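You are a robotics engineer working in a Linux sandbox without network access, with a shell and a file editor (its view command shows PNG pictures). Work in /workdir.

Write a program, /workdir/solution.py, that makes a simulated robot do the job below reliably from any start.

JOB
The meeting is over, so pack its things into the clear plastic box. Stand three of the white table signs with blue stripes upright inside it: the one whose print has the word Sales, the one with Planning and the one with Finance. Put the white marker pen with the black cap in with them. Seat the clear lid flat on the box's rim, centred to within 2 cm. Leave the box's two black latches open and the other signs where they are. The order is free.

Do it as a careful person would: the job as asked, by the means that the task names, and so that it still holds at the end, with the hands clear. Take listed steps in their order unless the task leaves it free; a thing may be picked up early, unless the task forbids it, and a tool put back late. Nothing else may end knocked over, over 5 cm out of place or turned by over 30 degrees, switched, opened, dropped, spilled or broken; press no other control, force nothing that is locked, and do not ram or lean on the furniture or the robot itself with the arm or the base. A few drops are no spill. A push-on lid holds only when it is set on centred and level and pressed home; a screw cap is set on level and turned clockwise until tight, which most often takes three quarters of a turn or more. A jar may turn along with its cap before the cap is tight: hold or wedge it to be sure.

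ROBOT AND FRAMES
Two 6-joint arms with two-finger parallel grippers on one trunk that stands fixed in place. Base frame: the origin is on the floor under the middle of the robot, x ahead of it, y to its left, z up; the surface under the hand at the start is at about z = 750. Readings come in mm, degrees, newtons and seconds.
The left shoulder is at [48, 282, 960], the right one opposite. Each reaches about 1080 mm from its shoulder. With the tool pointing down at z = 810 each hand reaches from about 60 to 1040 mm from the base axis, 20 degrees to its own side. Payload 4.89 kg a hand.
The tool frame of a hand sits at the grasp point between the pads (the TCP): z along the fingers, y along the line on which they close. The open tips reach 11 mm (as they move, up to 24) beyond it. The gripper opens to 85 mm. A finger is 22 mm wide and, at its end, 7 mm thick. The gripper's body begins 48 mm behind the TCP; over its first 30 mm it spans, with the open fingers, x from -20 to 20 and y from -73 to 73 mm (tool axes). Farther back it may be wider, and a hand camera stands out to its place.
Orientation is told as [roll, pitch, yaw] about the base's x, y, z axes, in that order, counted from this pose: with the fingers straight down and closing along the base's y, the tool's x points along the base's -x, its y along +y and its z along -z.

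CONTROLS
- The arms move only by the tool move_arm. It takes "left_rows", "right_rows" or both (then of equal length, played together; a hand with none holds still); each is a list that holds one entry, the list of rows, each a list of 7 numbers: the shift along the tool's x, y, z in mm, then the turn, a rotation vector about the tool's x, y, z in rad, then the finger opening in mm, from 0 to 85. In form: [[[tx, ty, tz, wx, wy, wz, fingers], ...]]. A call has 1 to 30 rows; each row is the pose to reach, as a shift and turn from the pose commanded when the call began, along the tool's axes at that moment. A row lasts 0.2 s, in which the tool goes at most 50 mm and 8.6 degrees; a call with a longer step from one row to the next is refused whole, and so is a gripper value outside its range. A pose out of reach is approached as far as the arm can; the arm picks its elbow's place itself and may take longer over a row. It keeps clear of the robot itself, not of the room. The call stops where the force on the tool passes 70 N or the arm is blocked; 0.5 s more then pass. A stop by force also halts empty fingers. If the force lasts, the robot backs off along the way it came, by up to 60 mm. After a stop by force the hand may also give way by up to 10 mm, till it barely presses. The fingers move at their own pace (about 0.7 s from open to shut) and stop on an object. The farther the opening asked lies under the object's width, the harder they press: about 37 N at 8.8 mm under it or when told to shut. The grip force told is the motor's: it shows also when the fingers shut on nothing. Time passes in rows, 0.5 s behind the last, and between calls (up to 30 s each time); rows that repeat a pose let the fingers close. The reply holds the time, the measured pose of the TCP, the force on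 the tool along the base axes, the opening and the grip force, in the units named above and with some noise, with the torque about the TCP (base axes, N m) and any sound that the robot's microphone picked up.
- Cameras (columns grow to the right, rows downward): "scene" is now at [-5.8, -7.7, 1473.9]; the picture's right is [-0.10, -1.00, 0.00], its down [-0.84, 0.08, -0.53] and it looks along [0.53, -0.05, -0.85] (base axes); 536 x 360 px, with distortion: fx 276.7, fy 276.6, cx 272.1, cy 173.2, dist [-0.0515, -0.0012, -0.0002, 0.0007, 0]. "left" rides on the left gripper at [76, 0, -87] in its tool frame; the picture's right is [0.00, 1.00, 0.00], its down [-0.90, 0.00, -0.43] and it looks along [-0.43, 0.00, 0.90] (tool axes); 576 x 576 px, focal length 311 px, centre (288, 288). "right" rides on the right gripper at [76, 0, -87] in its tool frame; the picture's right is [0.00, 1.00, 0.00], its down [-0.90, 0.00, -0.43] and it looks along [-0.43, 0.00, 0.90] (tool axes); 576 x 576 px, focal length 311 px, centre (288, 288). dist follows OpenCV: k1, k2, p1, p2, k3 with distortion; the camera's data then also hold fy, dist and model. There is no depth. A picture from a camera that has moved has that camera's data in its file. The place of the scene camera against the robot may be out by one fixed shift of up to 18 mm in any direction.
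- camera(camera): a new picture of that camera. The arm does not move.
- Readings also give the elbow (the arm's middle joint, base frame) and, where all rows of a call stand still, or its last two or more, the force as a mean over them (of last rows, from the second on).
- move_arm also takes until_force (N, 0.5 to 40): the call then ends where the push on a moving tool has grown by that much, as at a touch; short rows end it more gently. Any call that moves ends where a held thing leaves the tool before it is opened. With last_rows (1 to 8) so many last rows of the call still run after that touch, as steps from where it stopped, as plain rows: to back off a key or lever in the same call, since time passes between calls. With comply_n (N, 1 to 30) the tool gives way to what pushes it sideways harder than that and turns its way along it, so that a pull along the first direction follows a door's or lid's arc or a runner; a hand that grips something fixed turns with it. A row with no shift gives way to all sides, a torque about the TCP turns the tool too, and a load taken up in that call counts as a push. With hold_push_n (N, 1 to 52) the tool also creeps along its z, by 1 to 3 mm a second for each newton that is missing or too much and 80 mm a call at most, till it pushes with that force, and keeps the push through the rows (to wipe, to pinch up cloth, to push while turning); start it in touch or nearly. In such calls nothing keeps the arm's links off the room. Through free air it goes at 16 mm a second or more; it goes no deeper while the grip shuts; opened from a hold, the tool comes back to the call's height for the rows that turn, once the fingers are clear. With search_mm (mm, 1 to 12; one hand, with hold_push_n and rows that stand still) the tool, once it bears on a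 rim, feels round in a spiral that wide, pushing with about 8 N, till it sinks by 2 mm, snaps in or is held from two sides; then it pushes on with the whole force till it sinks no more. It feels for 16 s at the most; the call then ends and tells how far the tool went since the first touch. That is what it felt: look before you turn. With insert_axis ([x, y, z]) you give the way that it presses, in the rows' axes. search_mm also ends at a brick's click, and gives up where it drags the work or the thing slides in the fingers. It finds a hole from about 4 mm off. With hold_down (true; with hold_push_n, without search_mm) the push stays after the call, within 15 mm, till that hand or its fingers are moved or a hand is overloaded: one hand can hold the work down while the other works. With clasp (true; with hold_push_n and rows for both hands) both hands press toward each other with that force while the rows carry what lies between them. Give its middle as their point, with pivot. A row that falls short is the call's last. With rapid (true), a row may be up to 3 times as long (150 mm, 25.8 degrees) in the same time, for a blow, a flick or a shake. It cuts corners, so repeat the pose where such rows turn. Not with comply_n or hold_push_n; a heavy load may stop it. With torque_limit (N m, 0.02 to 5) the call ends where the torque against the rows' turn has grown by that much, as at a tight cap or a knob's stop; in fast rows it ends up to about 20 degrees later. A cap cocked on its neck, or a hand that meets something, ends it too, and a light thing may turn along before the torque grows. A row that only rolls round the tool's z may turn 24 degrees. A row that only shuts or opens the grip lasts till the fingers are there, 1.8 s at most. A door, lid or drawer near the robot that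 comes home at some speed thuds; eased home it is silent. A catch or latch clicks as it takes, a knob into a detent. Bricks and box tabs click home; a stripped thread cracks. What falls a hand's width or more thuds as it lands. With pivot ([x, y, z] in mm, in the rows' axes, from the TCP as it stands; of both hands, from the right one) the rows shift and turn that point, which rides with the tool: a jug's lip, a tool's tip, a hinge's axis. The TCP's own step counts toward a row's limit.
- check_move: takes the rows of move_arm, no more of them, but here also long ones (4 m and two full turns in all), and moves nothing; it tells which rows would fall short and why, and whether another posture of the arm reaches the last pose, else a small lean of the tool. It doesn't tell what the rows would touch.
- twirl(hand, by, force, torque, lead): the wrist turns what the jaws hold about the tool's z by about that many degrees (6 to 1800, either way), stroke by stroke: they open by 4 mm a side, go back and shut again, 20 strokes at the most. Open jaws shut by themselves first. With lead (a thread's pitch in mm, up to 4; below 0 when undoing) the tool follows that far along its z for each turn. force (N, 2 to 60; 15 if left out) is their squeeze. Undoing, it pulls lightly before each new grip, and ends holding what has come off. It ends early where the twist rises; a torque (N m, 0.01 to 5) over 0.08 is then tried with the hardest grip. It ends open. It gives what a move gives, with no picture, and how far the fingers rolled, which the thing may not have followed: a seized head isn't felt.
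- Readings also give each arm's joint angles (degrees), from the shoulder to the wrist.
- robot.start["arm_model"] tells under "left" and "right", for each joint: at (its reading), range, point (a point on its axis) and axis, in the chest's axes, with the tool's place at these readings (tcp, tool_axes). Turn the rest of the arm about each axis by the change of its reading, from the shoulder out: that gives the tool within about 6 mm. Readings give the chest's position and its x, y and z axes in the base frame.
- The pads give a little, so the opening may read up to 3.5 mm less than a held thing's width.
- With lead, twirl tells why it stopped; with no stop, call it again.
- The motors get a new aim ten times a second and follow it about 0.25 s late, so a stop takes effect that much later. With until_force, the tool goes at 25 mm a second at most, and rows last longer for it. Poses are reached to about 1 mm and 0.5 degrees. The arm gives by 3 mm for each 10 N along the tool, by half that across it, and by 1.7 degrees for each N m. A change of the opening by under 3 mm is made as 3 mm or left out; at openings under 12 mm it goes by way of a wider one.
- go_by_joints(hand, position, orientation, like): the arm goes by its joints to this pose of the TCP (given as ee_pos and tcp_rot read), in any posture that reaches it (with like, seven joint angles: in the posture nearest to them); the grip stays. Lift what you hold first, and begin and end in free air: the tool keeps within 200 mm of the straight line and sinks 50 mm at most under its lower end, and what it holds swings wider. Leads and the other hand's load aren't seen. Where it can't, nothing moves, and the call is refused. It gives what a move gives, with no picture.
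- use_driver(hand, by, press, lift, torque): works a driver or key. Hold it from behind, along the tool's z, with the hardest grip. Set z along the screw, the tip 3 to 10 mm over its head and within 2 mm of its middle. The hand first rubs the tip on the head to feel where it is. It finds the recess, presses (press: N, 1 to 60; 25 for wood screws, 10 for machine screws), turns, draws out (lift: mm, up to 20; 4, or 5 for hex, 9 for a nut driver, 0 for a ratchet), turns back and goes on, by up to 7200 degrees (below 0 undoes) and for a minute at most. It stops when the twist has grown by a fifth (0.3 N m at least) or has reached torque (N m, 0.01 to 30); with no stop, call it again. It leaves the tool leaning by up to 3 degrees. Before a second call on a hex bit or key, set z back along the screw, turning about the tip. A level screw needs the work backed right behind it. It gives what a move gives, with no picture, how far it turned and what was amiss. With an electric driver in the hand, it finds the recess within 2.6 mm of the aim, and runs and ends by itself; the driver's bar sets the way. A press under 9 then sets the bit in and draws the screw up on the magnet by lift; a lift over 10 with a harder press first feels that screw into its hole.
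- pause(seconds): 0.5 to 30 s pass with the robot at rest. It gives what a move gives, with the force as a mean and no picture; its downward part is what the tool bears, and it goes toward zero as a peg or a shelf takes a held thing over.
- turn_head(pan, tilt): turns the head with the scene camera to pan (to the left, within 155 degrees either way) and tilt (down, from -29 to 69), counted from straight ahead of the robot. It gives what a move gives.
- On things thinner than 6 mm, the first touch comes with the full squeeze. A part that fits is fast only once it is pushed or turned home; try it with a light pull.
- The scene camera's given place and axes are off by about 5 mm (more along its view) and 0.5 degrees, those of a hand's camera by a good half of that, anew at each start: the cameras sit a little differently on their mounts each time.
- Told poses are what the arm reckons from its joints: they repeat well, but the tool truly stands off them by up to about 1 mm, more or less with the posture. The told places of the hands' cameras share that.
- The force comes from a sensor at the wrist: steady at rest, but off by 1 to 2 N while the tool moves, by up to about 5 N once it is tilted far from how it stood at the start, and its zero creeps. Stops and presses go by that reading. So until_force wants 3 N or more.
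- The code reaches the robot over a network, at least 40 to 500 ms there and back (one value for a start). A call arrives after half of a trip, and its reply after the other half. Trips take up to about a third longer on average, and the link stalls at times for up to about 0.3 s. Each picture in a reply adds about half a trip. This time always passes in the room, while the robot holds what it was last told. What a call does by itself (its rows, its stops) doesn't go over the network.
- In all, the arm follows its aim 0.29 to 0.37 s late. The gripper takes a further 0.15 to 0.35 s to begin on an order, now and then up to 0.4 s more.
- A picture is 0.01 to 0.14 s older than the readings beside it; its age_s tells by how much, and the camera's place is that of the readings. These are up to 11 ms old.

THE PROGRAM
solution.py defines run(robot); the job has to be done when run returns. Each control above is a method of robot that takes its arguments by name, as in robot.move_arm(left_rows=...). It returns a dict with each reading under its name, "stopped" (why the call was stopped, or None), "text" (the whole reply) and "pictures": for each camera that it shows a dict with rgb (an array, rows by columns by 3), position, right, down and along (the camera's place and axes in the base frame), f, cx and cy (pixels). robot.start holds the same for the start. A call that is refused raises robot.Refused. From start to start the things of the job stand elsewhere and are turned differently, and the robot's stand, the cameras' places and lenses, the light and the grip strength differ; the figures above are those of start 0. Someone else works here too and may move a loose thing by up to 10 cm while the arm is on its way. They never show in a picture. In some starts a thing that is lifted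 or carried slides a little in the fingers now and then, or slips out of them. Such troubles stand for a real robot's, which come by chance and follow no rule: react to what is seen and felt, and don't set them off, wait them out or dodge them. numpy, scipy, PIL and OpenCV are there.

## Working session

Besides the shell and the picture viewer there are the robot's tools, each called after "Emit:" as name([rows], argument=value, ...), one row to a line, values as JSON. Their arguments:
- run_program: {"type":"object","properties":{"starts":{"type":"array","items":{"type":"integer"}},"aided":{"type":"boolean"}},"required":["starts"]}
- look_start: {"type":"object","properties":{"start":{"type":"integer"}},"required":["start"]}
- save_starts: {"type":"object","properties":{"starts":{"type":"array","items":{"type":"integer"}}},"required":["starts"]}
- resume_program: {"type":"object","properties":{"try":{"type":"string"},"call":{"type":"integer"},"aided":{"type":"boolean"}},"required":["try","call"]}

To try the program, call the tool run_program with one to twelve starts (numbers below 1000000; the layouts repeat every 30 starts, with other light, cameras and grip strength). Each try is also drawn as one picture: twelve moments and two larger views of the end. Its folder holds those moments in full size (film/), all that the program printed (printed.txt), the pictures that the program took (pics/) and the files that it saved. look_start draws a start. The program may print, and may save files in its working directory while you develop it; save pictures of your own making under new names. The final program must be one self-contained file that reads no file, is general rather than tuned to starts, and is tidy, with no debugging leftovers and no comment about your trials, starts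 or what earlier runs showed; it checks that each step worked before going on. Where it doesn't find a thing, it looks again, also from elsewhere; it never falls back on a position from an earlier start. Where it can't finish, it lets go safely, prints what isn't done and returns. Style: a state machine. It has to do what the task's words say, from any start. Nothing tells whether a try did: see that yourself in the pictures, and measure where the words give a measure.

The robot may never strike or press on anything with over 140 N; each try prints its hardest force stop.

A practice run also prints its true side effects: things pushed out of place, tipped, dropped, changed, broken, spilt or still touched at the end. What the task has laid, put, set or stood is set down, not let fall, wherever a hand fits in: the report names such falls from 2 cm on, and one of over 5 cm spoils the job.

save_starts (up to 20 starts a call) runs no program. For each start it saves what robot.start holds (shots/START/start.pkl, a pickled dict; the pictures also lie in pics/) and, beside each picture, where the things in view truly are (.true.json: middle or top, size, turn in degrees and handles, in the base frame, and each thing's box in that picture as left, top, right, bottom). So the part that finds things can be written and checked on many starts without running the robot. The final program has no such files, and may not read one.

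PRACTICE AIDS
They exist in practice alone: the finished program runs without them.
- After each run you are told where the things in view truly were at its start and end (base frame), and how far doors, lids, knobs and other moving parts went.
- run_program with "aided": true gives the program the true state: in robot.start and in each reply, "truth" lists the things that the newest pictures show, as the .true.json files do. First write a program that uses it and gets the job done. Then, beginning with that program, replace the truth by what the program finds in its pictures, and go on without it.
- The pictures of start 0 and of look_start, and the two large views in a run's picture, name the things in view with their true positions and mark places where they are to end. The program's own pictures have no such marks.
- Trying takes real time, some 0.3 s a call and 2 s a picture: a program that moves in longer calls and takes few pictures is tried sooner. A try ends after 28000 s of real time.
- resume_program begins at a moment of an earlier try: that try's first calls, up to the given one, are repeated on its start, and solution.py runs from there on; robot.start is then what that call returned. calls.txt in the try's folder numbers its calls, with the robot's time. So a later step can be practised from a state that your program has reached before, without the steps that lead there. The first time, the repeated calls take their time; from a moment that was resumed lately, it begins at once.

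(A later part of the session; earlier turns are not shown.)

View /workdir/viz/h_left.png

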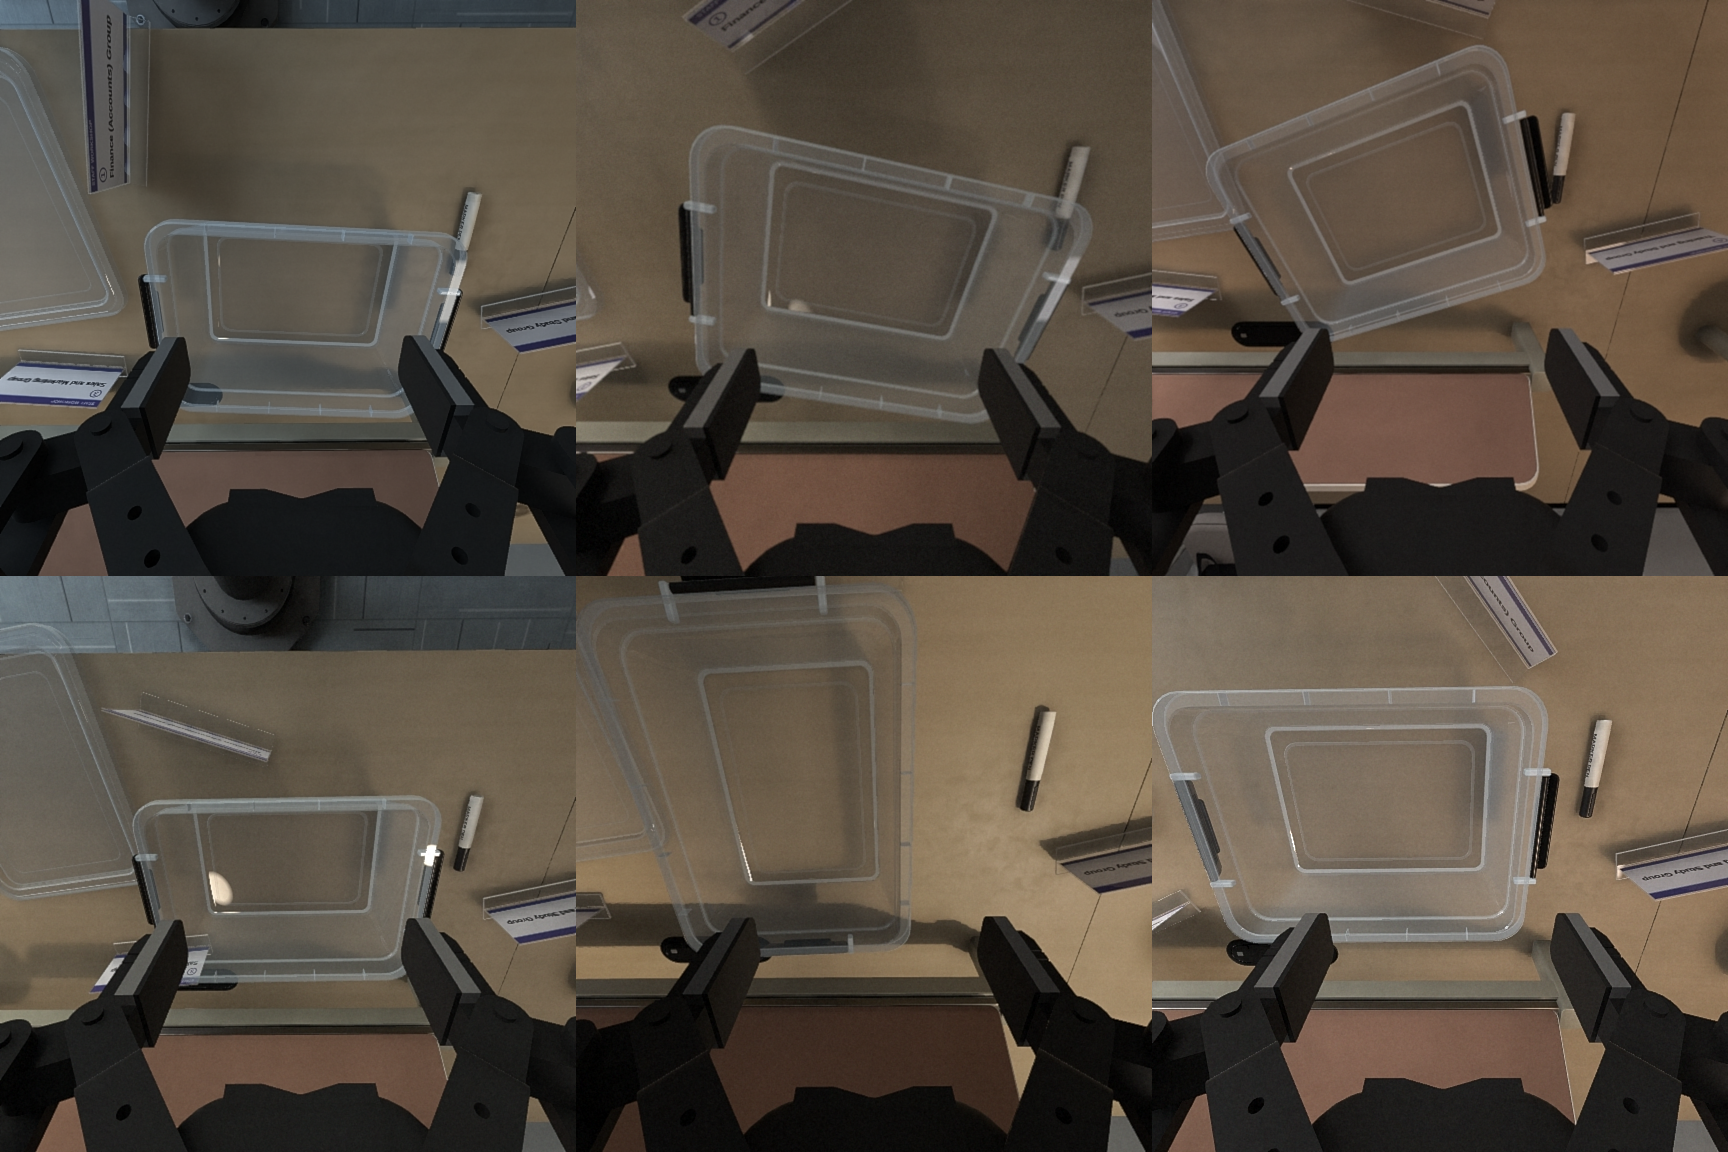

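View /workdir/viz/h_right.png

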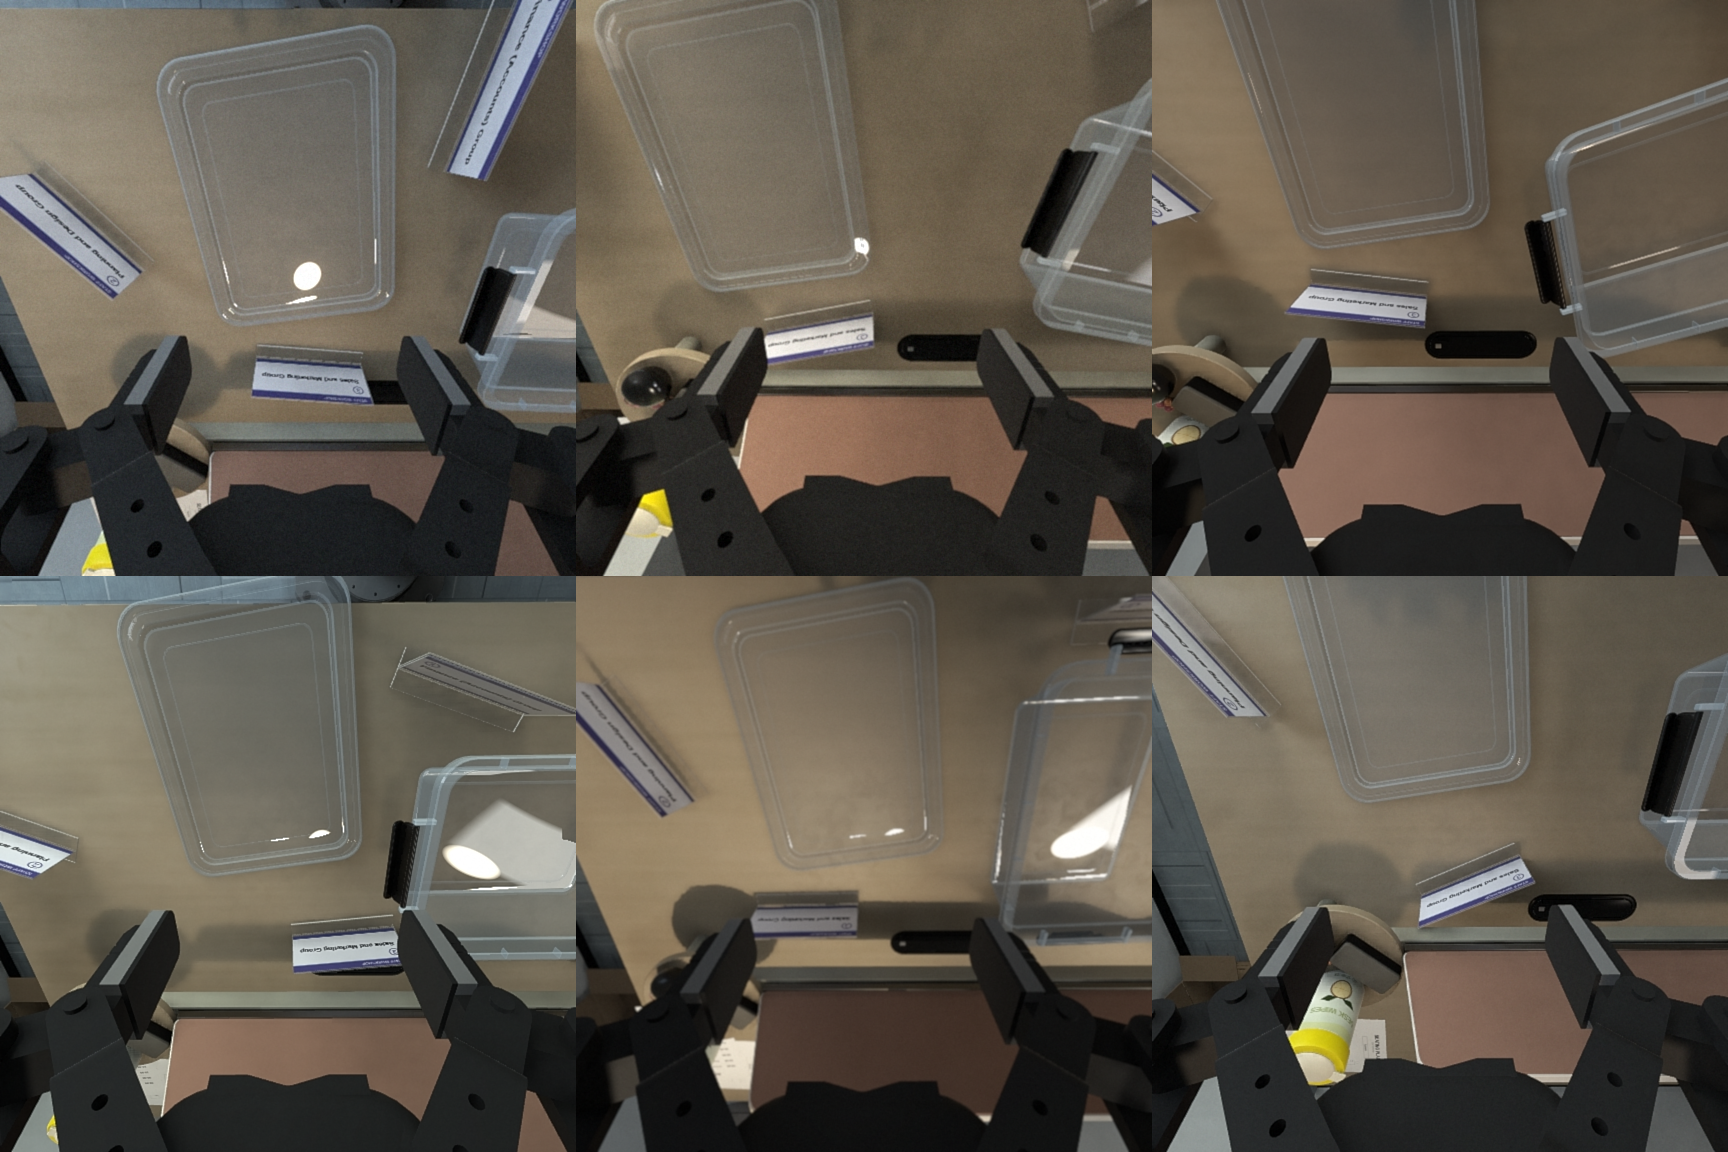

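```bash
cd /workdir; cat > dev/lib0.py <<'E'
import numpy as np, cv2, pickle, json
from scipy.spatial.transform import Rotation as Rot
R0 = np.diag([-1.,1.,-1.])
def rpy2R(rpy): return Rot.from_euler('xyz', rpy, degrees=True).as_matrix() @ R0
def R2rpy(R): return Rot.from_matrix(R @ R0).as_euler('xyz', degrees=True)
def Rz(a): return Rot.from_euler('z', a, degrees=True).as_matrix()
class B:
    def __init__(s, robot):
        s.r = robot; s.last = robot.start; s.g = {h: min(85., robot.start[h+'_gripper_width']) for h in ('left','right')}; s.n=0
    def pose(s,h): return np.array(s.last[h+'_ee_pos'],float), rpy2R(s.last[h+'_tcp_rot'])
    def rows(s,h,p,R,g,n):
        p0,Ra = s.pose(h)
        d = Ra.T@(np.array(p,float)-p0); w = Rot.from_matrix(Ra.T@R).as_rotvec()
        return [list(map(float,[*(d*k/n),*(w*k/n),g])) for k in range(1,n+1)]
    def move(s,h,p,R=None,g=None,step=40,astep=7.5,**kw):
        if R is None: R = s.pose(h)[1]
        if g is not None: s.g[h]=g
        while True:
            p0,Ra = s.pose(h)
            ang = np.degrees(Rot.from_matrix(Ra.T@R).magnitude())
            n = int(max(1,np.ceil(np.linalg.norm(p-p0)/step),np.ceil(ang/astep)))
            rows = s.rows(h,p,R,s.g[h],n)
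            s.last = s.r.move_arm(**{h+'_rows':[rows[:30]]},**kw)
            if n<=30 or s.last['stopped']: break
        if s.last['stopped'] and not kw: print('STOP',h,s.last['stopped'])
        return s.last
    def grip(s,h,g):
        s.g[h]=g
        s.last = s.r.move_arm(**{h+'_rows':[[[0,0,0,0,0,0,g]]*3]})
        return s.last
    def pic(s,c):
        r = s.r.camera(camera=c); return r['pictures'][c]
    def look(s,h,target,dist,az,el):
        """camera looks at target from azimuth az (direction of view), elevation el (deg down)"""
        pc = s.r.start['pictures'][h]; p0=np.array(s.r.start[h+'_ee_pos']); Ra=rpy2R(s.r.start[h+'_tcp_rot'])
        off = Ra.T@(pc['position']-p0); al = Ra.T@pc['along']
        tilt = np.degrees(np.arctan2(-al[0],al[2]))
        R = Rz(az)@Rot.from_euler('y',-(90-el-tilt),degrees=True).as_matrix()@R0
        c = np.array(target)-dist*(R@al)
        return c-R@off, R
def things(r,name): return [t for t in r['truth'] if t['name']==name] if isinstance(r['truth'],list) else [t for t in r['truth']['things'] if t['name']==name]
E
cat > dev/e1.py <<'E'
def run(robot):
    b=B(robot)
    print(robot.start.keys()); print(robot.start['truth'])
    print([m for m in dir(robot) if not m.startswith('_')])
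    r=robot.turn_head(pan=45,tilt=45); print(r['text'], r['pictures'].keys())
    r=robot.turn_head(pan=0,tilt=55)
    L=np.array([530,-210,758.]); Rl=Rz(8)
    # lid near right corner & edges
    r=b.move('right',np.array([450,-250,950.]),rpy2R([0,0,8])); print(r['text'], r['pictures'].keys())
    for tgt,d,az,el in [((0,0,0),420,8,80),((-190,0,0),150,8,80),((-190,0,0),190,8,50),((-185,-140,0),170,8,60),((0,-140,0),150,8,85)]:
        p,R=b.look('right',L+Rl@tgt,d,az,el); print(p,R2rpy(R))
        b.move('right',p,R); b.pic('right')
    b.move('right',np.array([450,-250,1000.]),rpy2R([0,0,0]))
    # sign
    S=np.array([386,32,804.])
    for tgt,d,az,el in [((0,0,0),260,-103,50),((0,0,0),260,-13,70)]:
        p,R=b.look('left',S+tgt,d,az,el); print(p,R2rpy(R))
        b.move('left',p+[0,0,100],R);b.move('left',p,R); b.pic('left'); b.move('left',p+[0,0,100],R)
    X=np.array([665,264,881.]); Rb=Rz(-3)
    for tgt,d,az,el in [((0,0,-60),420,-3,85),((-150,0,0),170,-3,50),((0,200,0),170,-3,75),((-140,190,0),170,-3,65)]:
        p,R=b.look('left',X+Rb@tgt,d,az,el); print(p,R2rpy(R))
        b.move('left',p,R); b.pic('left')
    p,R=b.look('left',[558,530,759],260,0,80); b.move('left',p+[0,0,60],R); b.move('left',p,R); b.pic('left')
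    b.move('left',p+[0,0,120],R)
    p,R=b.look('left',[600,800,800],400,30,55); print(p); b.move('left',p,R); b.pic('left')
    p,R=b.look('left',[600,1000,800],450,45,50); print(p); r=b.move('left',p,R); b.pic('left'); print(r['truth'])
E
cat dev/lib0.py dev/e1.py > solution.py
```

```text
(no output)
```

Emit:
run_program(starts=[0], aided=true)

```text
start 0: the program ran to its end; ended at 55 s after 38 calls; force stops 0; side effects: none; picture: runs/004_start0/film.png
truly, at the start (base frame, mm): table sign middle [823.0, -175.0, 804.0], turned 85.0 degrees; storage box top [665.0, 264.0, 754.0], turned -93.0 degrees; table sign middle [562.0, -517.0, 804.0], turned 40.0 degrees; table sign middle [386.0, 32.0, 804.0], turned 167.0 degrees; marker pen middle [558.0, 530.0, 759.0], turned -90.0 degrees; clear box lid middle [530.0, -210.0, 758.0], turned 8.0 degrees; rim of the clear storage box top [665.0, 264.0, 881.0], turned -93.0 degrees; clear storage box middle [665.0, 264.0, 822.0], turned -93.0 degrees; right latch of the clear box middle [653.0, 56.0, 860.0], turned to 158.0 degrees (shut 0.0, open 158.0); left latch of the clear box middle [677.0, 472.0, 860.0], turned to 158.0 degrees (shut 0.0, open 158.0)
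truly, at the end (base frame, mm): table sign middle [823.0, -175.0, 804.0], turned 85.0 degrees; storage box top [665.0, 264.0, 754.0], turned -93.0 degrees; table sign middle [562.0, -517.0, 804.0], turned 40.0 degrees; table sign middle [386.0, 32.0, 804.0], turned 167.0 degrees; marker pen middle [558.0, 530.0, 759.0], turned -90.0 degrees; clear box lid middle [530.0, -210.0, 758.0], turned 8.0 degrees; rim of the clear storage box top [665.0, 264.0, 881.0], turned -93.0 degrees; table sign middle [670.0, 1020.0, 804.0], turned -66.0 degrees; right latch of the clear box middle [653.0, 56.0, 860.0], turned to 158.0 degrees (shut 0.0, open 158.0); table sign middle [700.0, 700.0, 804.0], turned -76.0 degrees
truly, parts that move: right latch of the clear box turns from 0 (shut) to 158 (open) degrees: 158 at the start, 158 to 158 on the way, 158 at the end; left latch of the clear box turns from 0 (shut) to 158 (open) degrees: 158 at the start, 158 to 158 on the way, 158 at the end; earbud case lid turns from 0 (shut) to 100 (open) degrees: -0 at the start, -0 to -0 on the way, -0 at the end; right pedestal top drawer slides from 0 (shut) to 360 (open) mm: 0 at the start, 0 to 0 on the way, 0 at the end; drawer key turns from 0 (shut) to 90 (open) degrees: 90 at the start, 90 to 90 on the way, 90 at the end
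head pan, tilt: [0.1, 55.1] dict_keys([])
[ 508.31601314 -212.70818355 1068.01751777] [ 0.         15.42220873  8.        ]
[ 366.62546326 -232.83961445  802.11028703] [ 0.         15.42220873  8.        ]
[ 315.99670342 -239.92270814  839.36183637] [  0.         -14.57779127   8.        ]
[ 364.7207984  -374.46700055  825.33428837] [ 0.         -4.57779127  8.        ]
[ 577.973336   -344.51246816  799.76033726] [-7.95138670e-16  2.04222087e+01  8.00000000e+00]
[401.36944752 101.23713098 938.84029775] [   0.          -14.59047299 -103.        ]
[365.86634096  36.03301778 954.96448808] [-7.95138670e-16  5.40952701e+00 -1.30000000e+01]
[ 670.26013543  263.07192097 1131.53037842] [ 0.         20.40952701 -3.        ]
[502.12692204 271.9648911  946.89348521] [-3.97569335e-16 -1.45904730e+01 -3.00000000e+00]
[691.42074103 462.31889161 946.24201167] [ 0.         10.40952701 -3.        ]
[539.53279279 460.26527822 948.03013418] [-1.98784668e-16  4.09527014e-01 -3.00000000e+00]
[ 479.77006794  729.8404307  1055.19423636]
[ 463.95738431  863.02219695 1080.39467976]
[{'name': 'table sign', 'centre': [823.0, -175.0, 804.0], 'size': [200.0, 50.0, 108.0], 'yaw': 85.0, 'tilt': 0, 'foot_top_z': [750.0, 857.0]}, {'name': 'storage box', 'top': [665.0, 264.0, 754.0], 'size': [311.0, 221.0], 'yaw': -93.0}, {'name': 'table sign', 'centre': [562.0, -517.0, 804.0], 'size': [200.0, 50.0, 108.0], 'yaw': 40.0, 'tilt': 0, 'foot_top_z': [750.0, 857.0]}, {'name': 'table sign', 'centre': [386.0, 32.0, 804.0], 'size': [200.0, 50.0, 108.0], 'yaw': 167.0, 'tilt': 0, 'foot_top_z': [750.0, 857.0]}, {'name': 'marker pen', 'centre': [558.0, 530.0, 759.0], 'size': [19.0, 19.0, 116.0], 'yaw': -90.0, 'tilt': 90, 'foot_top_z': [749.0, 770.0]}, {'name': 'clear box lid', 'centre': [530.0, -210.0, 758.0], 'size':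 [395.0, 305.0, 16.0], 'yaw': 8.0, 'tilt': 0, 'foot_top_z': [750.0, 766.0]}, {'name': 'rim of the clear storage box', 'top': [665.0, 264.0, 881.0], 'size': [401.0, 311.0], 'yaw': -93.0}, {'name': 'table sign', 'centre': [670.0, 1020.0, 804.0], 'size': [200.0, 50.0, 108.0], 'yaw': -66.0, 'tilt': 0, 'foot_top_z': [750.0, 857.0]}, {'name': 'right latch of the clear box', 'centre': [653.0, 56.0, 860.0], 'handles': [[654.0, 58.0, 848.0]], 'moves': 'turns', 'axis': [1.0, -0.06, 0.0], 'pivot': [654.0, 62.0, 874.0], 'now': 158.0, 'shut_open': [0.0, 158.0]}, {'name': 'table sign', 'centre': [700.0, 700.0, 804.0], 'size': [200.0, 50.0, 108.0], 'yaw': -76.0, 'tilt': 0, 'foot_top_z': [750.0, 857.0]}]
```

```bash
cd /workdir; ls runs/004_start0 runs/004_start0/pics; head -c 3500 runs/004_start0/printed.txt; cat runs/004_start0/calls.txt | cut -c1-200 | head -20
cat > dev/mont.py <<'E'
import cv2,numpy as np,sys,glob
out=sys.argv[1]; cols=int(sys.argv[2]); sc=float(sys.argv[3]); fs=sys.argv[4:]
ims=[]
for f in fs:
    i=cv2.imread(f); i=cv2.resize(i,None,fx=sc,fy=sc,interpolation=cv2.INTER_AREA if sc<1 else cv2.INTER_CUBIC)
    cv2.putText(i,f.split('/')[-1][:-4],(4,16),0,.5,(0,255,255),1); ims.append(i)
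H=max(i.shape[0] for i in ims);W=max(i.shape[1] for i in ims)
ims=[cv2.copyMakeBorder(i,0,H-i.shape[0],0,W-i.shape[1],0) for i in ims]
while len(ims)%cols: ims.append(np.zeros_like(ims[0]))
cv2.imwrite(out,np.vstack([np.hstack(ims[k:k+cols]) for k in range(0,len(ims),cols)]))
E
F=(runs/004_start0/pics/*.png); echo ${#F[@]}
```

```text
runs/004_start0:
calls.txt
film
film.png
pics
printed.txt
solution.py

runs/004_start0/pics:
000_left.json
000_left.png
000_right.json
000_right.png
000_scene.json
000_scene.png
006_right.json
006_right.png
008_right.json
008_right.png
011_right.json
011_right.png
013_right.json
013_right.png
015_right.json
015_right.png
021_left.json
021_left.png
026_left.json
026_left.png
030_left.json
030_left.png
032_left.json
032_left.png
035_left.json
035_left.png
037_left.json
037_left.png
041_left.json
041_left.png
044_left.json
044_left.png
047_left.json
047_left.png
dict_keys(['stopped', 'text', 'time_s', 'left_ee_pos', 'left_tcp_rot', 'left_ft_force', 'left_torque', 'left_gripper_width', 'left_gripper_force', 'left_joint angles', 'left_elbow', 'right_ee_pos', 'right_tcp_rot', 'right_ft_force', 'right_torque', 'right_gripper_width', 'right_gripper_force', 'right_joint angles', 'right_elbow', 'chest position', 'chest axes', 'head pan, tilt', 'truth', 'pictures', 'arm_model'])
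[{'name': 'table sign', 'centre': [823.0, -175.0, 804.0], 'size': [200.0, 50.0, 108.0], 'yaw': 85.0, 'tilt': 0, 'foot_top_z': [750.0, 857.0]}, {'name': 'storage box', 'top': [665.0, 264.0, 754.0], 'size': [311.0, 221.0], 'yaw': -93.0}, {'name': 'table sign', 'centre': [562.0, -517.0, 804.0], 'size': [200.0, 50.0, 108.0], 'yaw': 40.0, 'tilt': 0, 'foot_top_z': [750.0, 857.0]}, {'name': 'table sign', 'centre': [386.0, 32.0, 804.0], 'size': [200.0, 50.0, 108.0], 'yaw': 167.0, 'tilt': 0, 'foot_top_z': [750.0, 857.0]}, {'name': 'marker pen', 'centre': [558.0, 530.0, 759.0], 'size': [19.0, 19.0, 116.0], 'yaw': -90.0, 'tilt': 90, 'foot_top_z': [749.0, 770.0]}, {'name': 'clear box lid', 'centre': [530.0, -210.0, 758.0], 'size': [395.0, 305.0, 16.0], 'yaw': 8.0, 'tilt': 0, 'foot_top_z': [750.0, 766.0]}, {'name': 'rim of the clear storage box', 'top': [665.0, 264.0, 881.0], 'size': [401.0, 311.0], 'yaw': -93.0}, {'name': 'clear storage box', 'centre': [665.0, 264.0, 822.0], 'size': [413.0, 295.0, 145.0], 'yaw': -93.0, 'tilt': 0, 'foot_top_z': [750.0, 895.0]}, {'name': 'right latch of the clear box', 'centre': [653.0, 56.0, 860.0], 'handles': [[654.0, 58.0, 848.0]], 'moves': 'turns', 'axis': [1.0, -0.06, 0.0], 'pivot': [654.0, 62.0, 874.0], 'now': 158.0, 'shut_open': [0.0, 158.0]}, {'name': 'left latch of the clear box', 'centre': [677.0, 472.0, 860.0], 'handles': [[677.0, 470.0, 848.0]], 'moves': 'turns', 'axis': [-1.0, 0.06, 0.0], 'pivot': [676.0, 466.0, 874.0], 'now': 158.0, 'shut_open': [0.0, 158.0]}]
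['Refused', 'start']
time_s: 1.8
left_ee_pos: [502.5, 248.1, 1152.7]
left_tcp_rot: [-0.1, 0.0, 0.0]
left_ft_force: [-0.2, -0.1, 0.3]
left_torque: [0.01, -0.03, 0.01]
left_gripper_width: 85.2
left_gripper_force: 0.0
left_joint angles: [4.8, -4.9, 0.0, 93.3, 88.3, 89.9, 4.8]
left_elbow: [23.0, 415.9, 1383.0]
right_ee_pos: [518.7, -212.5, 1139.3]
right_tcp_rot: [0.0, 0.0, 0.0]
right_ft_force: [0.1, 0.0, -0.1]
right_torque: [0.0, 0.0, 0.0]
right_gripper_width: 85.2
right_gripper_force: 0.0
right_joint angles: [8.9, -0.9, 0.0, 91.4, 90.5, 90.0, 8.9]
right_elbow: [52.0, -414.1, 1385.0]
chest position: [-0.0, -0.0, 959.8]
chest axes: [[1.0, 0.0, 0.0], [0.0, 1.0, 0.0], [0.0, 0.0, 1.0]]
head pan, tilt: [45.1, 45.1] dict_keys([])
time_s: 5.7
left_ee_pos: [502.5, 247.9, 1152.8]
left_tcp_rot: [-0.1, 0.0, -0.1]
left_ft_force: [0.3, 0.0, 0.1]
left_torque: [0.0, 0.04, 0.0]
left_gripper_width: 85.2
left_gripper_force: 0.0
left_joint angles: [4.8, -4.9, 0.0, 93.3, 88.3, 89.9, 4.7]
left_elbow: [23.0, 415.9, 1383.0]
right_ee_pos: [449.9, -250.2, 950.5]
right_tcp_rot: [0.2, 0.1, 7.8]
right_ft_force: [0.1, 0.2, 1.1]
right_torque: [-0.03, 0.0, 0.02]
right_gripper_width: 85.2
right_gripper_force: 0.0
right_joint angles: [5.0, -5.2, 0.0, 124.3, 118.9, 89.8, -2.7]
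right_elbow: [21.0, -416.0, 1383.0]
right joints allow a turn about the tool's z of: [170.0, -170.0]
chest position: [-0.0, -0.0, 959.8]
chest axes: [[1.0, 0.0, 0.0], [0.0, 1.0, 0.0], [0.0, 0.0, 1.0]]
head pan, tilt: [0.1, 55.1] dict_keys([])
[ 508.31601314 -212.70818355 1068.01751777] [ 0.         15.41 1.8 s turn_head
2 3.5 s turn_head
3 5.7 s move_arm
4 7.4 s move_arm
5 7.7 s camera
6 10.4 s move_arm
7 10.6 s camera
8 12.5 s move_arm
9 12.8 s camera
10 14.7 s move_arm
11 14.9 s camera
12 17.2 s move_arm
13 17.5 s camera
14 19.9 s move_arm
15 23.7 s move_arm
16 25.2 s move_arm
17 25.5 s camera
18 27.2 s move_arm
19 30.7 s move_arm
20 32.3 s move_arm
17
```

```bash
cd /workdir; P=runs/004_start0/pics; python3 dev/mont.py viz/a.png 3 1 $P/006_right.png $P/008_right.png $P/011_right.png $P/013_right.png $P/015_right.png $P/021_left.png; python3 dev/mont.py viz/b.png 3 1 $P/026_left.png $P/030_left.png $P/032_left.png $P/035_left.png $P/037_left.png $P/041_left.png $P/044_left.png $P/047_left.png
```

```text
(no output)
```

View /workdir/viz/a.png

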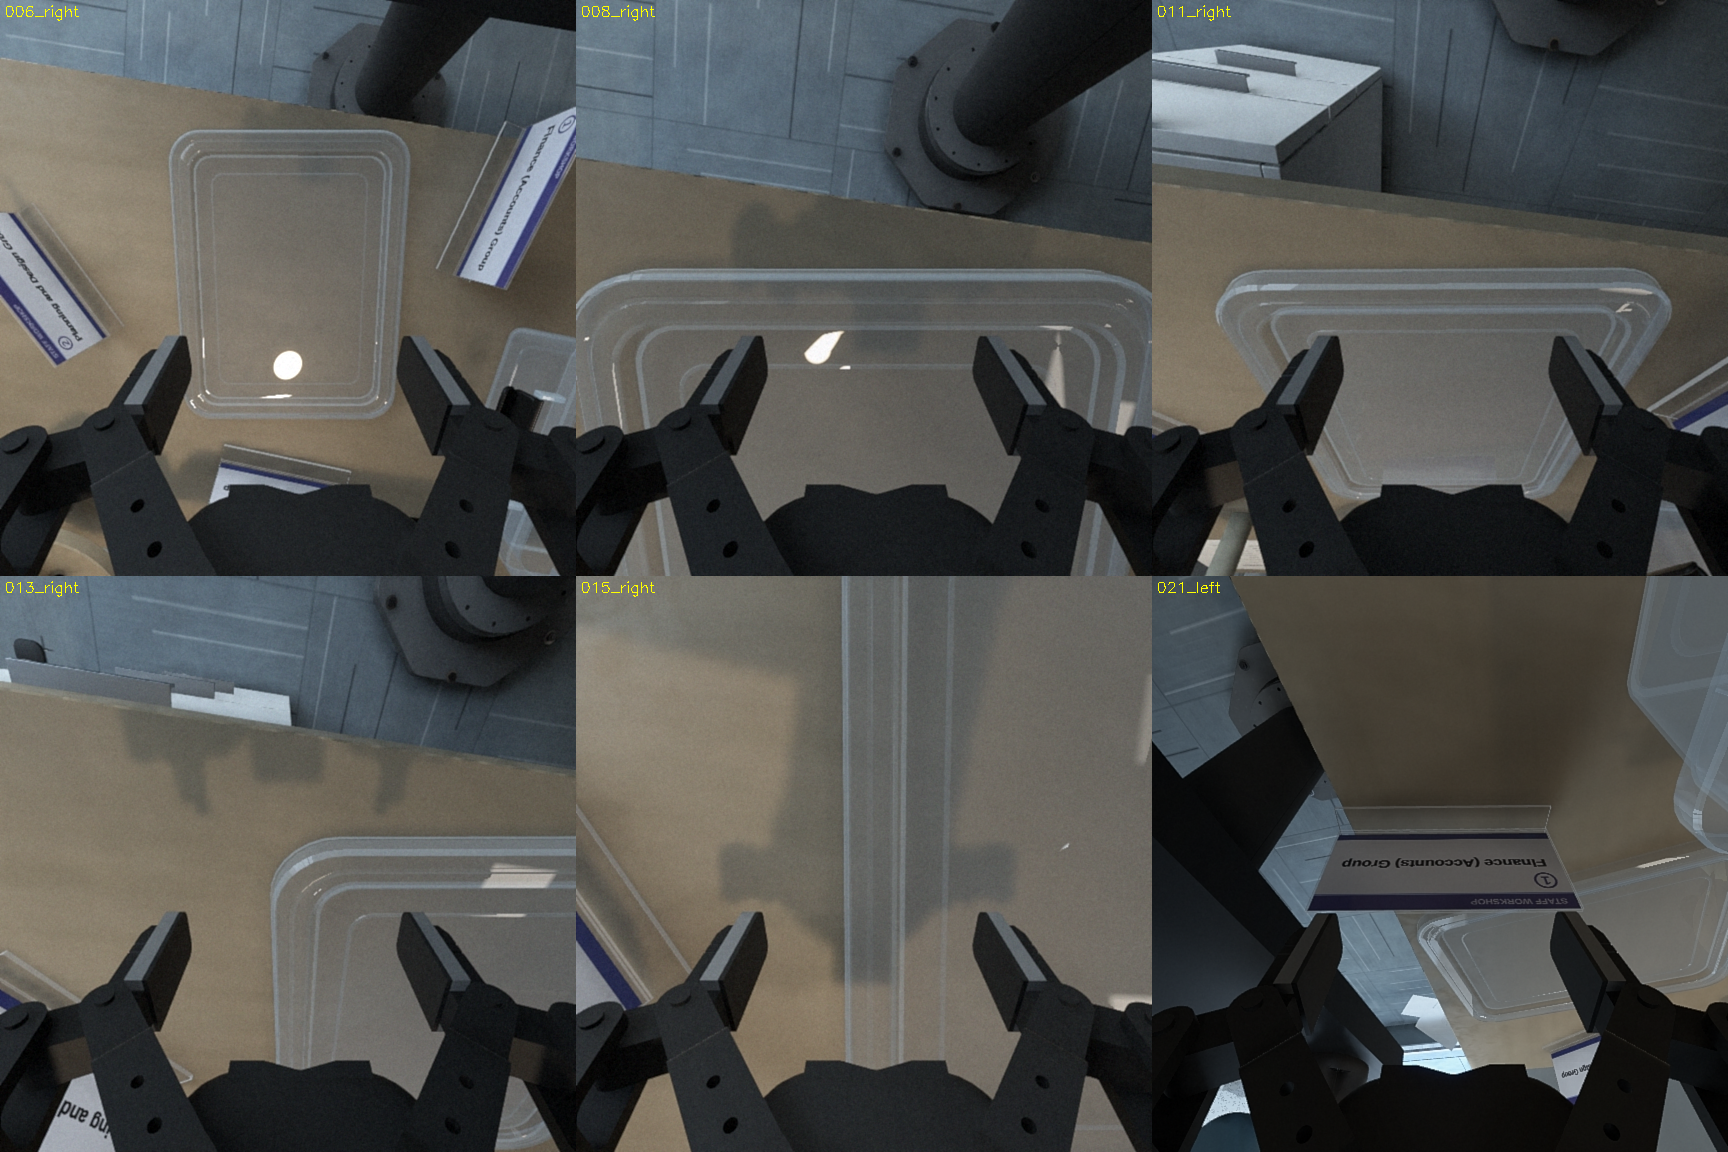

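View /workdir/viz/b.png

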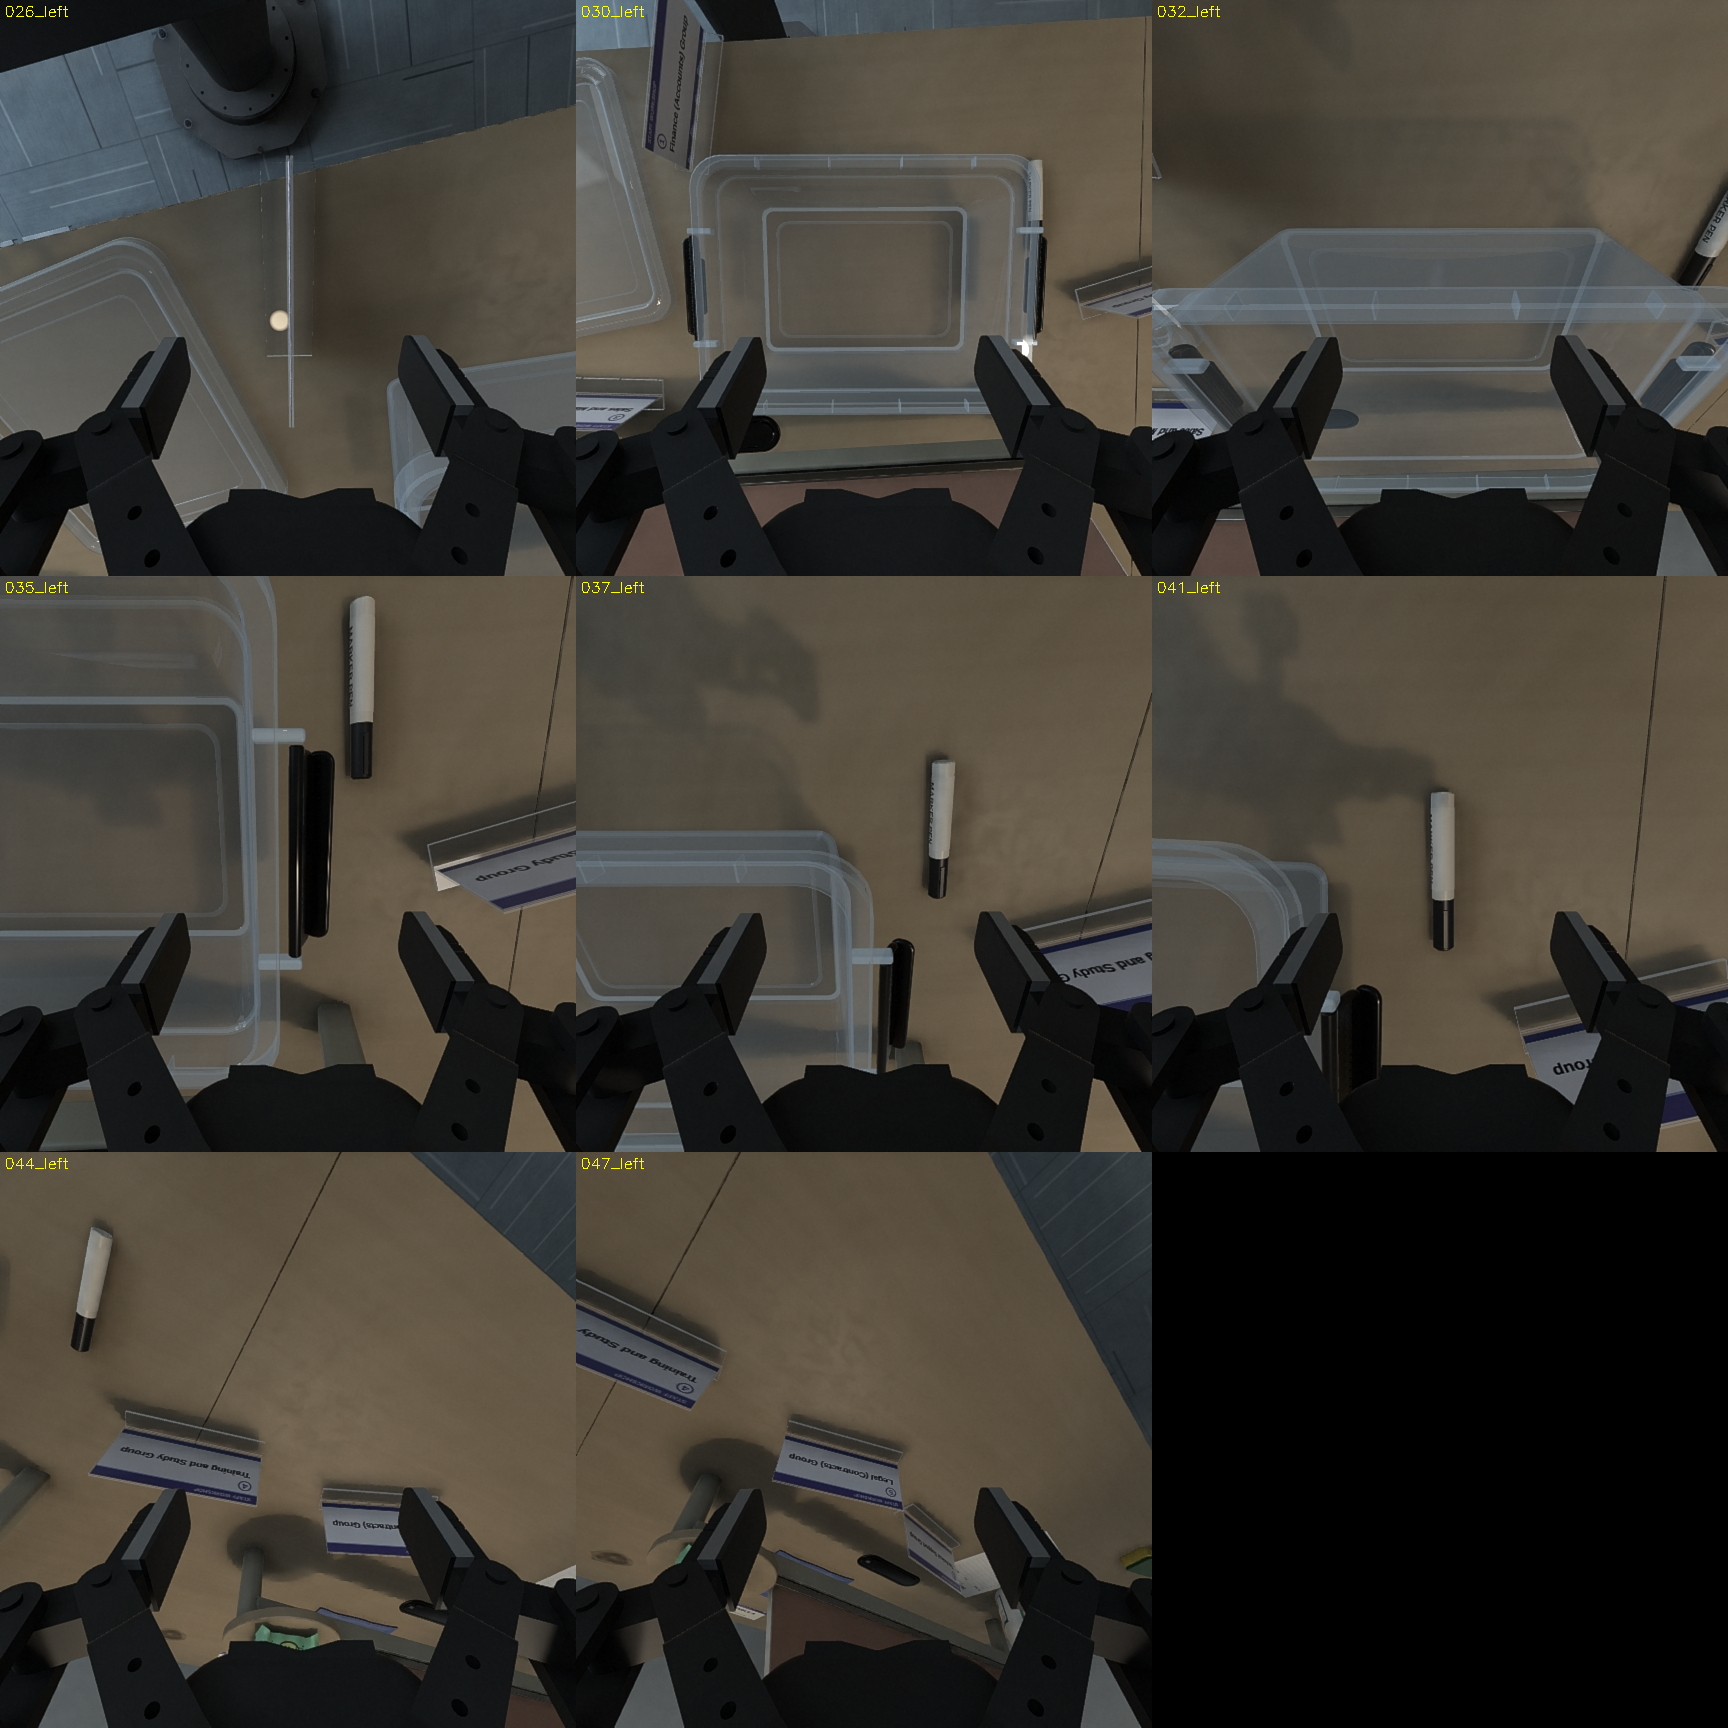

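```bash
cd /workdir; cat > dev/e2.py <<'E'
def st(b,h,tag):
    r=b.last; print(tag, r['time_s'], r[h+'_ee_pos'], r[h+'_tcp_rot'], 'F',r[h+'_ft_force'],'T',r[h+'_torque'],'w',r[h+'_gripper_width'],r[h+'_gripper_force'],r['stopped'])
def run(robot):
    b=B(robot); h='right'
    L=np.array([530,-210,0.]); Rl=Rz(8); R=rpy2R([0,0,8])
    P=lambda u,v,z: L+Rl@[u,v,0]+[0,0,z]
    b.move(h,P(0,-175,820),R,g=0)
    b.move(h,P(0,-175,800),R,g=0); st(b,h,'shut')
    for v in [-175,-156,-148,-140,-132,-124,-116,-108,-90,-50,0]:
        b.move(h,P(0,v,796),R)
        b.move(h,P(0,v,760),R,step=1.5,until_force=4); st(b,h,'probe %d'%v)
        b.move(h,b.pose(h)[0]+[0,0,20],R)
    b.move(h,P(0,-135,800),R,g=60); b.grip(h,60)
    b.move(h,P(0,-135,760),R,step=1.5,until_force=4); st(b,h,'down')
    print(b.last['text'])
    b.move(h,b.pose(h)[0]+[0,0,3],R); st(b,h,'up')
    b.pic(h)
    for g in (45,35,0):
        b.grip(h,g); st(b,h,'grip')
    b.pic(h)
    for k in range(6):
        b.move(h,b.pose(h)[0]+[0,0,10],R,step=4); b.last=robot.pause(seconds=0.5); st(b,h,'lift')
        b.pic('scene'); print([t for t in robot.camera(camera='right')['truth'] if 'lid' in t['name']])
    b.move(h,P(0,-135,760),R,step=3,until_force=4); st(b,h,'down')
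    b.grip(h,60)
    b.move(h,P(0,-135,860),R)
E
cat dev/lib0.py dev/e2.py > solution.py
```

```text
(no output)
```

Emit:
run_program(starts=[0], aided=true)

```text
start 0: the program ran to its end; ended at 109 s after 71 calls; force stops 0; side effects: none; picture: runs/005_start0/film.png
truly, at the start (base frame, mm): table sign middle [823.0, -175.0, 804.0], turned 85.0 degrees; storage box top [665.0, 264.0, 754.0], turned -93.0 degrees; table sign middle [562.0, -517.0, 804.0], turned 40.0 degrees; table sign middle [386.0, 32.0, 804.0], turned 167.0 degrees; marker pen middle [558.0, 530.0, 759.0], turned -90.0 degrees; clear box lid middle [530.0, -210.0, 758.0], turned 8.0 degrees; rim of the clear storage box top [665.0, 264.0, 881.0], turned -93.0 degrees; clear storage box middle [665.0, 264.0, 822.0], turned -93.0 degrees; right latch of the clear box middle [653.0, 56.0, 860.0], turned to 158.0 degrees (shut 0.0, open 158.0); left latch of the clear box middle [677.0, 472.0, 860.0], turned to 158.0 degrees (shut 0.0, open 158.0)
truly, at the end (base frame, mm): table sign middle [823.0, -175.0, 804.0], turned 85.0 degrees; storage box top [665.0, 264.0, 754.0], turned -93.0 degrees; table sign middle [562.0, -517.0, 804.0], turned 40.0 degrees; table sign middle [386.0, 32.0, 804.0], turned 167.0 degrees; marker pen middle [558.0, 530.0, 759.0], turned -90.0 degrees; clear box lid middle [529.0, -206.0, 758.0], turned 8.0 degrees; rim of the clear storage box top [665.0, 264.0, 881.0], turned -93.0 degrees; earbud case middle [845.0, -462.0, 916.0], turned -70.0 degrees; earbud case lid middle [845.0, -462.0, 937.0], turned to -0.0 degrees (shut 0.0, open 100.0); power bank middle [896.0, -391.0, 917.0], turned -133.0 degrees; clear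 storage box middle [665.0, 264.0, 822.0], turned -93.0 degrees; right latch of the clear box middle [653.0, 56.0, 860.0], turned to 158.0 degrees (shut 0.0, open 158.0); right pedestal top drawer middle [483.0, -538.0, 527.0], slid to 0.0 (shut 0.0, open 360.0); left latch of the clear box middle [677.0, 472.0, 860.0], turned to 158.0 degrees (shut 0.0, open 158.0); wipes canister middle [955.0, -442.0, 963.0], turned -123.0 degrees; yellow canister lid middle [955.0, -442.0, 1020.0], turned -123.0 degrees
truly, parts that move: right latch of the clear box turns from 0 (shut) to 158 (open) degrees: 158 at the start, 158 to 158 on the way, 158 at the end; left latch of the clear box turns from 0 (shut) to 158 (open) degrees: 158 at the start, 158 to 158 on the way, 158 at the end; earbud case lid turns from 0 (shut) to 100 (open) degrees: -0 at the start, -0 to -0 on the way, -0 at the end; right pedestal top drawer slides from 0 (shut) to 360 (open) mm: 0 at the start, 0 to 0 on the way, 0 at the end; drawer key turns from 0 (shut) to 90 (open) degrees: 90 at the start, 90 to 90 on the way, 90 at the end; right cable flap turns from 0 (shut) to 100 (open) degrees: -0 at the start, -0 to -0 on the way, -0 at the end
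re': [530.0, -206.0, 767.0], 'size': [395.0, 305.0, 16.0], 'yaw': 8.0, 'tilt': 3, 'foot_top_z': [750.0, 785.0]}, {'name': 'earbud case lid', 'centre': [845.0, -462.0, 937.0], 'handles': [[820.0, -471.0, 931.0]], 'moves': 'turns', 'axis': [-0.34, 0.94, 0.0], 'pivot': [871.0, -452.0, 926.0], 'now': -0.0, 'shut_open': [0.0, 100.0]}]
lift 88.4 [548.2, -343.2, 807.4] [-0.1, -0.1, 7.8] F [0.0, 0.1, -1.2] T [-0.24, -0.02, -0.02] w 28.3 36.9 None
[{'name': 'clear box lid', 'centre': [530.0, -207.0, 773.0], 'size': [395.0, 305.0, 16.0], 'yaw': 8.0, 'tilt': 5, 'foot_top_z': [752.0, 794.0]}, {'name': 'earbud case lid', 'centre': [845.0, -462.0, 937.0], 'handles': [[820.0, -471.0, 931.0]], 'moves': 'turns', 'axis': [-0.34, 0.94, 0.0], 'pivot': [871.0, -452.0, 926.0], 'now': -0.0, 'shut_open': [0.0, 100.0]}]
lift 92.2 [548.8, -343.8, 817.7] [0.3, 0.1, 8.3] F [-0.8, 0.0, -1.1] T [-0.23, -0.13, -0.02] w 28.3 36.8 None
[{'name': 'clear box lid', 'centre': [529.0, -207.0, 784.0], 'size': [395.0, 305.0, 16.0], 'yaw': 8.0, 'tilt': 4, 'foot_top_z': [764.0, 804.0]}, {'name': 'earbud case lid', 'centre': [845.0, -462.0, 937.0], 'handles': [[820.0, -471.0, 931.0]], 'moves': 'turns', 'axis': [-0.34, 0.94, 0.0], 'pivot': [871.0, -452.0, 926.0], 'now': -0.0, 'shut_open': [0.0, 100.0]}]
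lift 95.8 [548.9, -344.0, 827.5] [-0.1, 0.2, 7.8] F [-0.4, -0.3, -1.1] T [-0.19, -0.09, -0.02] w 28.3 36.8 None
[{'name': 'clear box lid', 'centre': [531.0, -207.0, 793.0], 'size': [395.0, 305.0, 16.0], 'yaw': 8.0, 'tilt': 5, 'foot_top_z': [772.0, 814.0]}, {'name': 'earbud case lid', 'centre': [845.0, -462.0, 937.0], 'handles': [[820.0, -471.0, 931.0]], 'moves': 'turns', 'axis': [-0.34, 0.94, 0.0], 'pivot': [871.0, -452.0, 926.0], 'now': -0.0, 'shut_open': [0.0, 100.0]}]
lift 99.4 [549.0, -343.6, 837.5] [0.0, 0.0, 7.8] F [-0.3, 0.2, -0.6] T [-0.26, -0.06, -0.01] w 28.3 37.1 None
[{'name': 'clear box lid', 'centre': [531.0, -207.0, 803.0], 'size': [395.0, 305.0, 16.0], 'yaw': 8.0, 'tilt': 5, 'foot_top_z': [782.0, 824.0]}, {'name': 'earbud case lid', 'centre': [845.0, -462.0, 937.0], 'handles': [[820.0, -471.0, 931.0]], 'moves': 'turns', 'axis': [-0.34, 0.94, 0.0], 'pivot': [871.0, -452.0, 926.0], 'now': -0.0, 'shut_open': [0.0, 100.0]}]
down 105.3 [548.2, -343.3, 782.0] [1.1, -0.4, 8.2] F [-0.7, -0.6, 1.6] T [0.24, -0.39, -0.01] w 28.3 36.7 stopped in row 22 (right hand): the force on the tool changed by as much as was asked; the commanded pose now lies on the row's line, as far along as the tool got
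```

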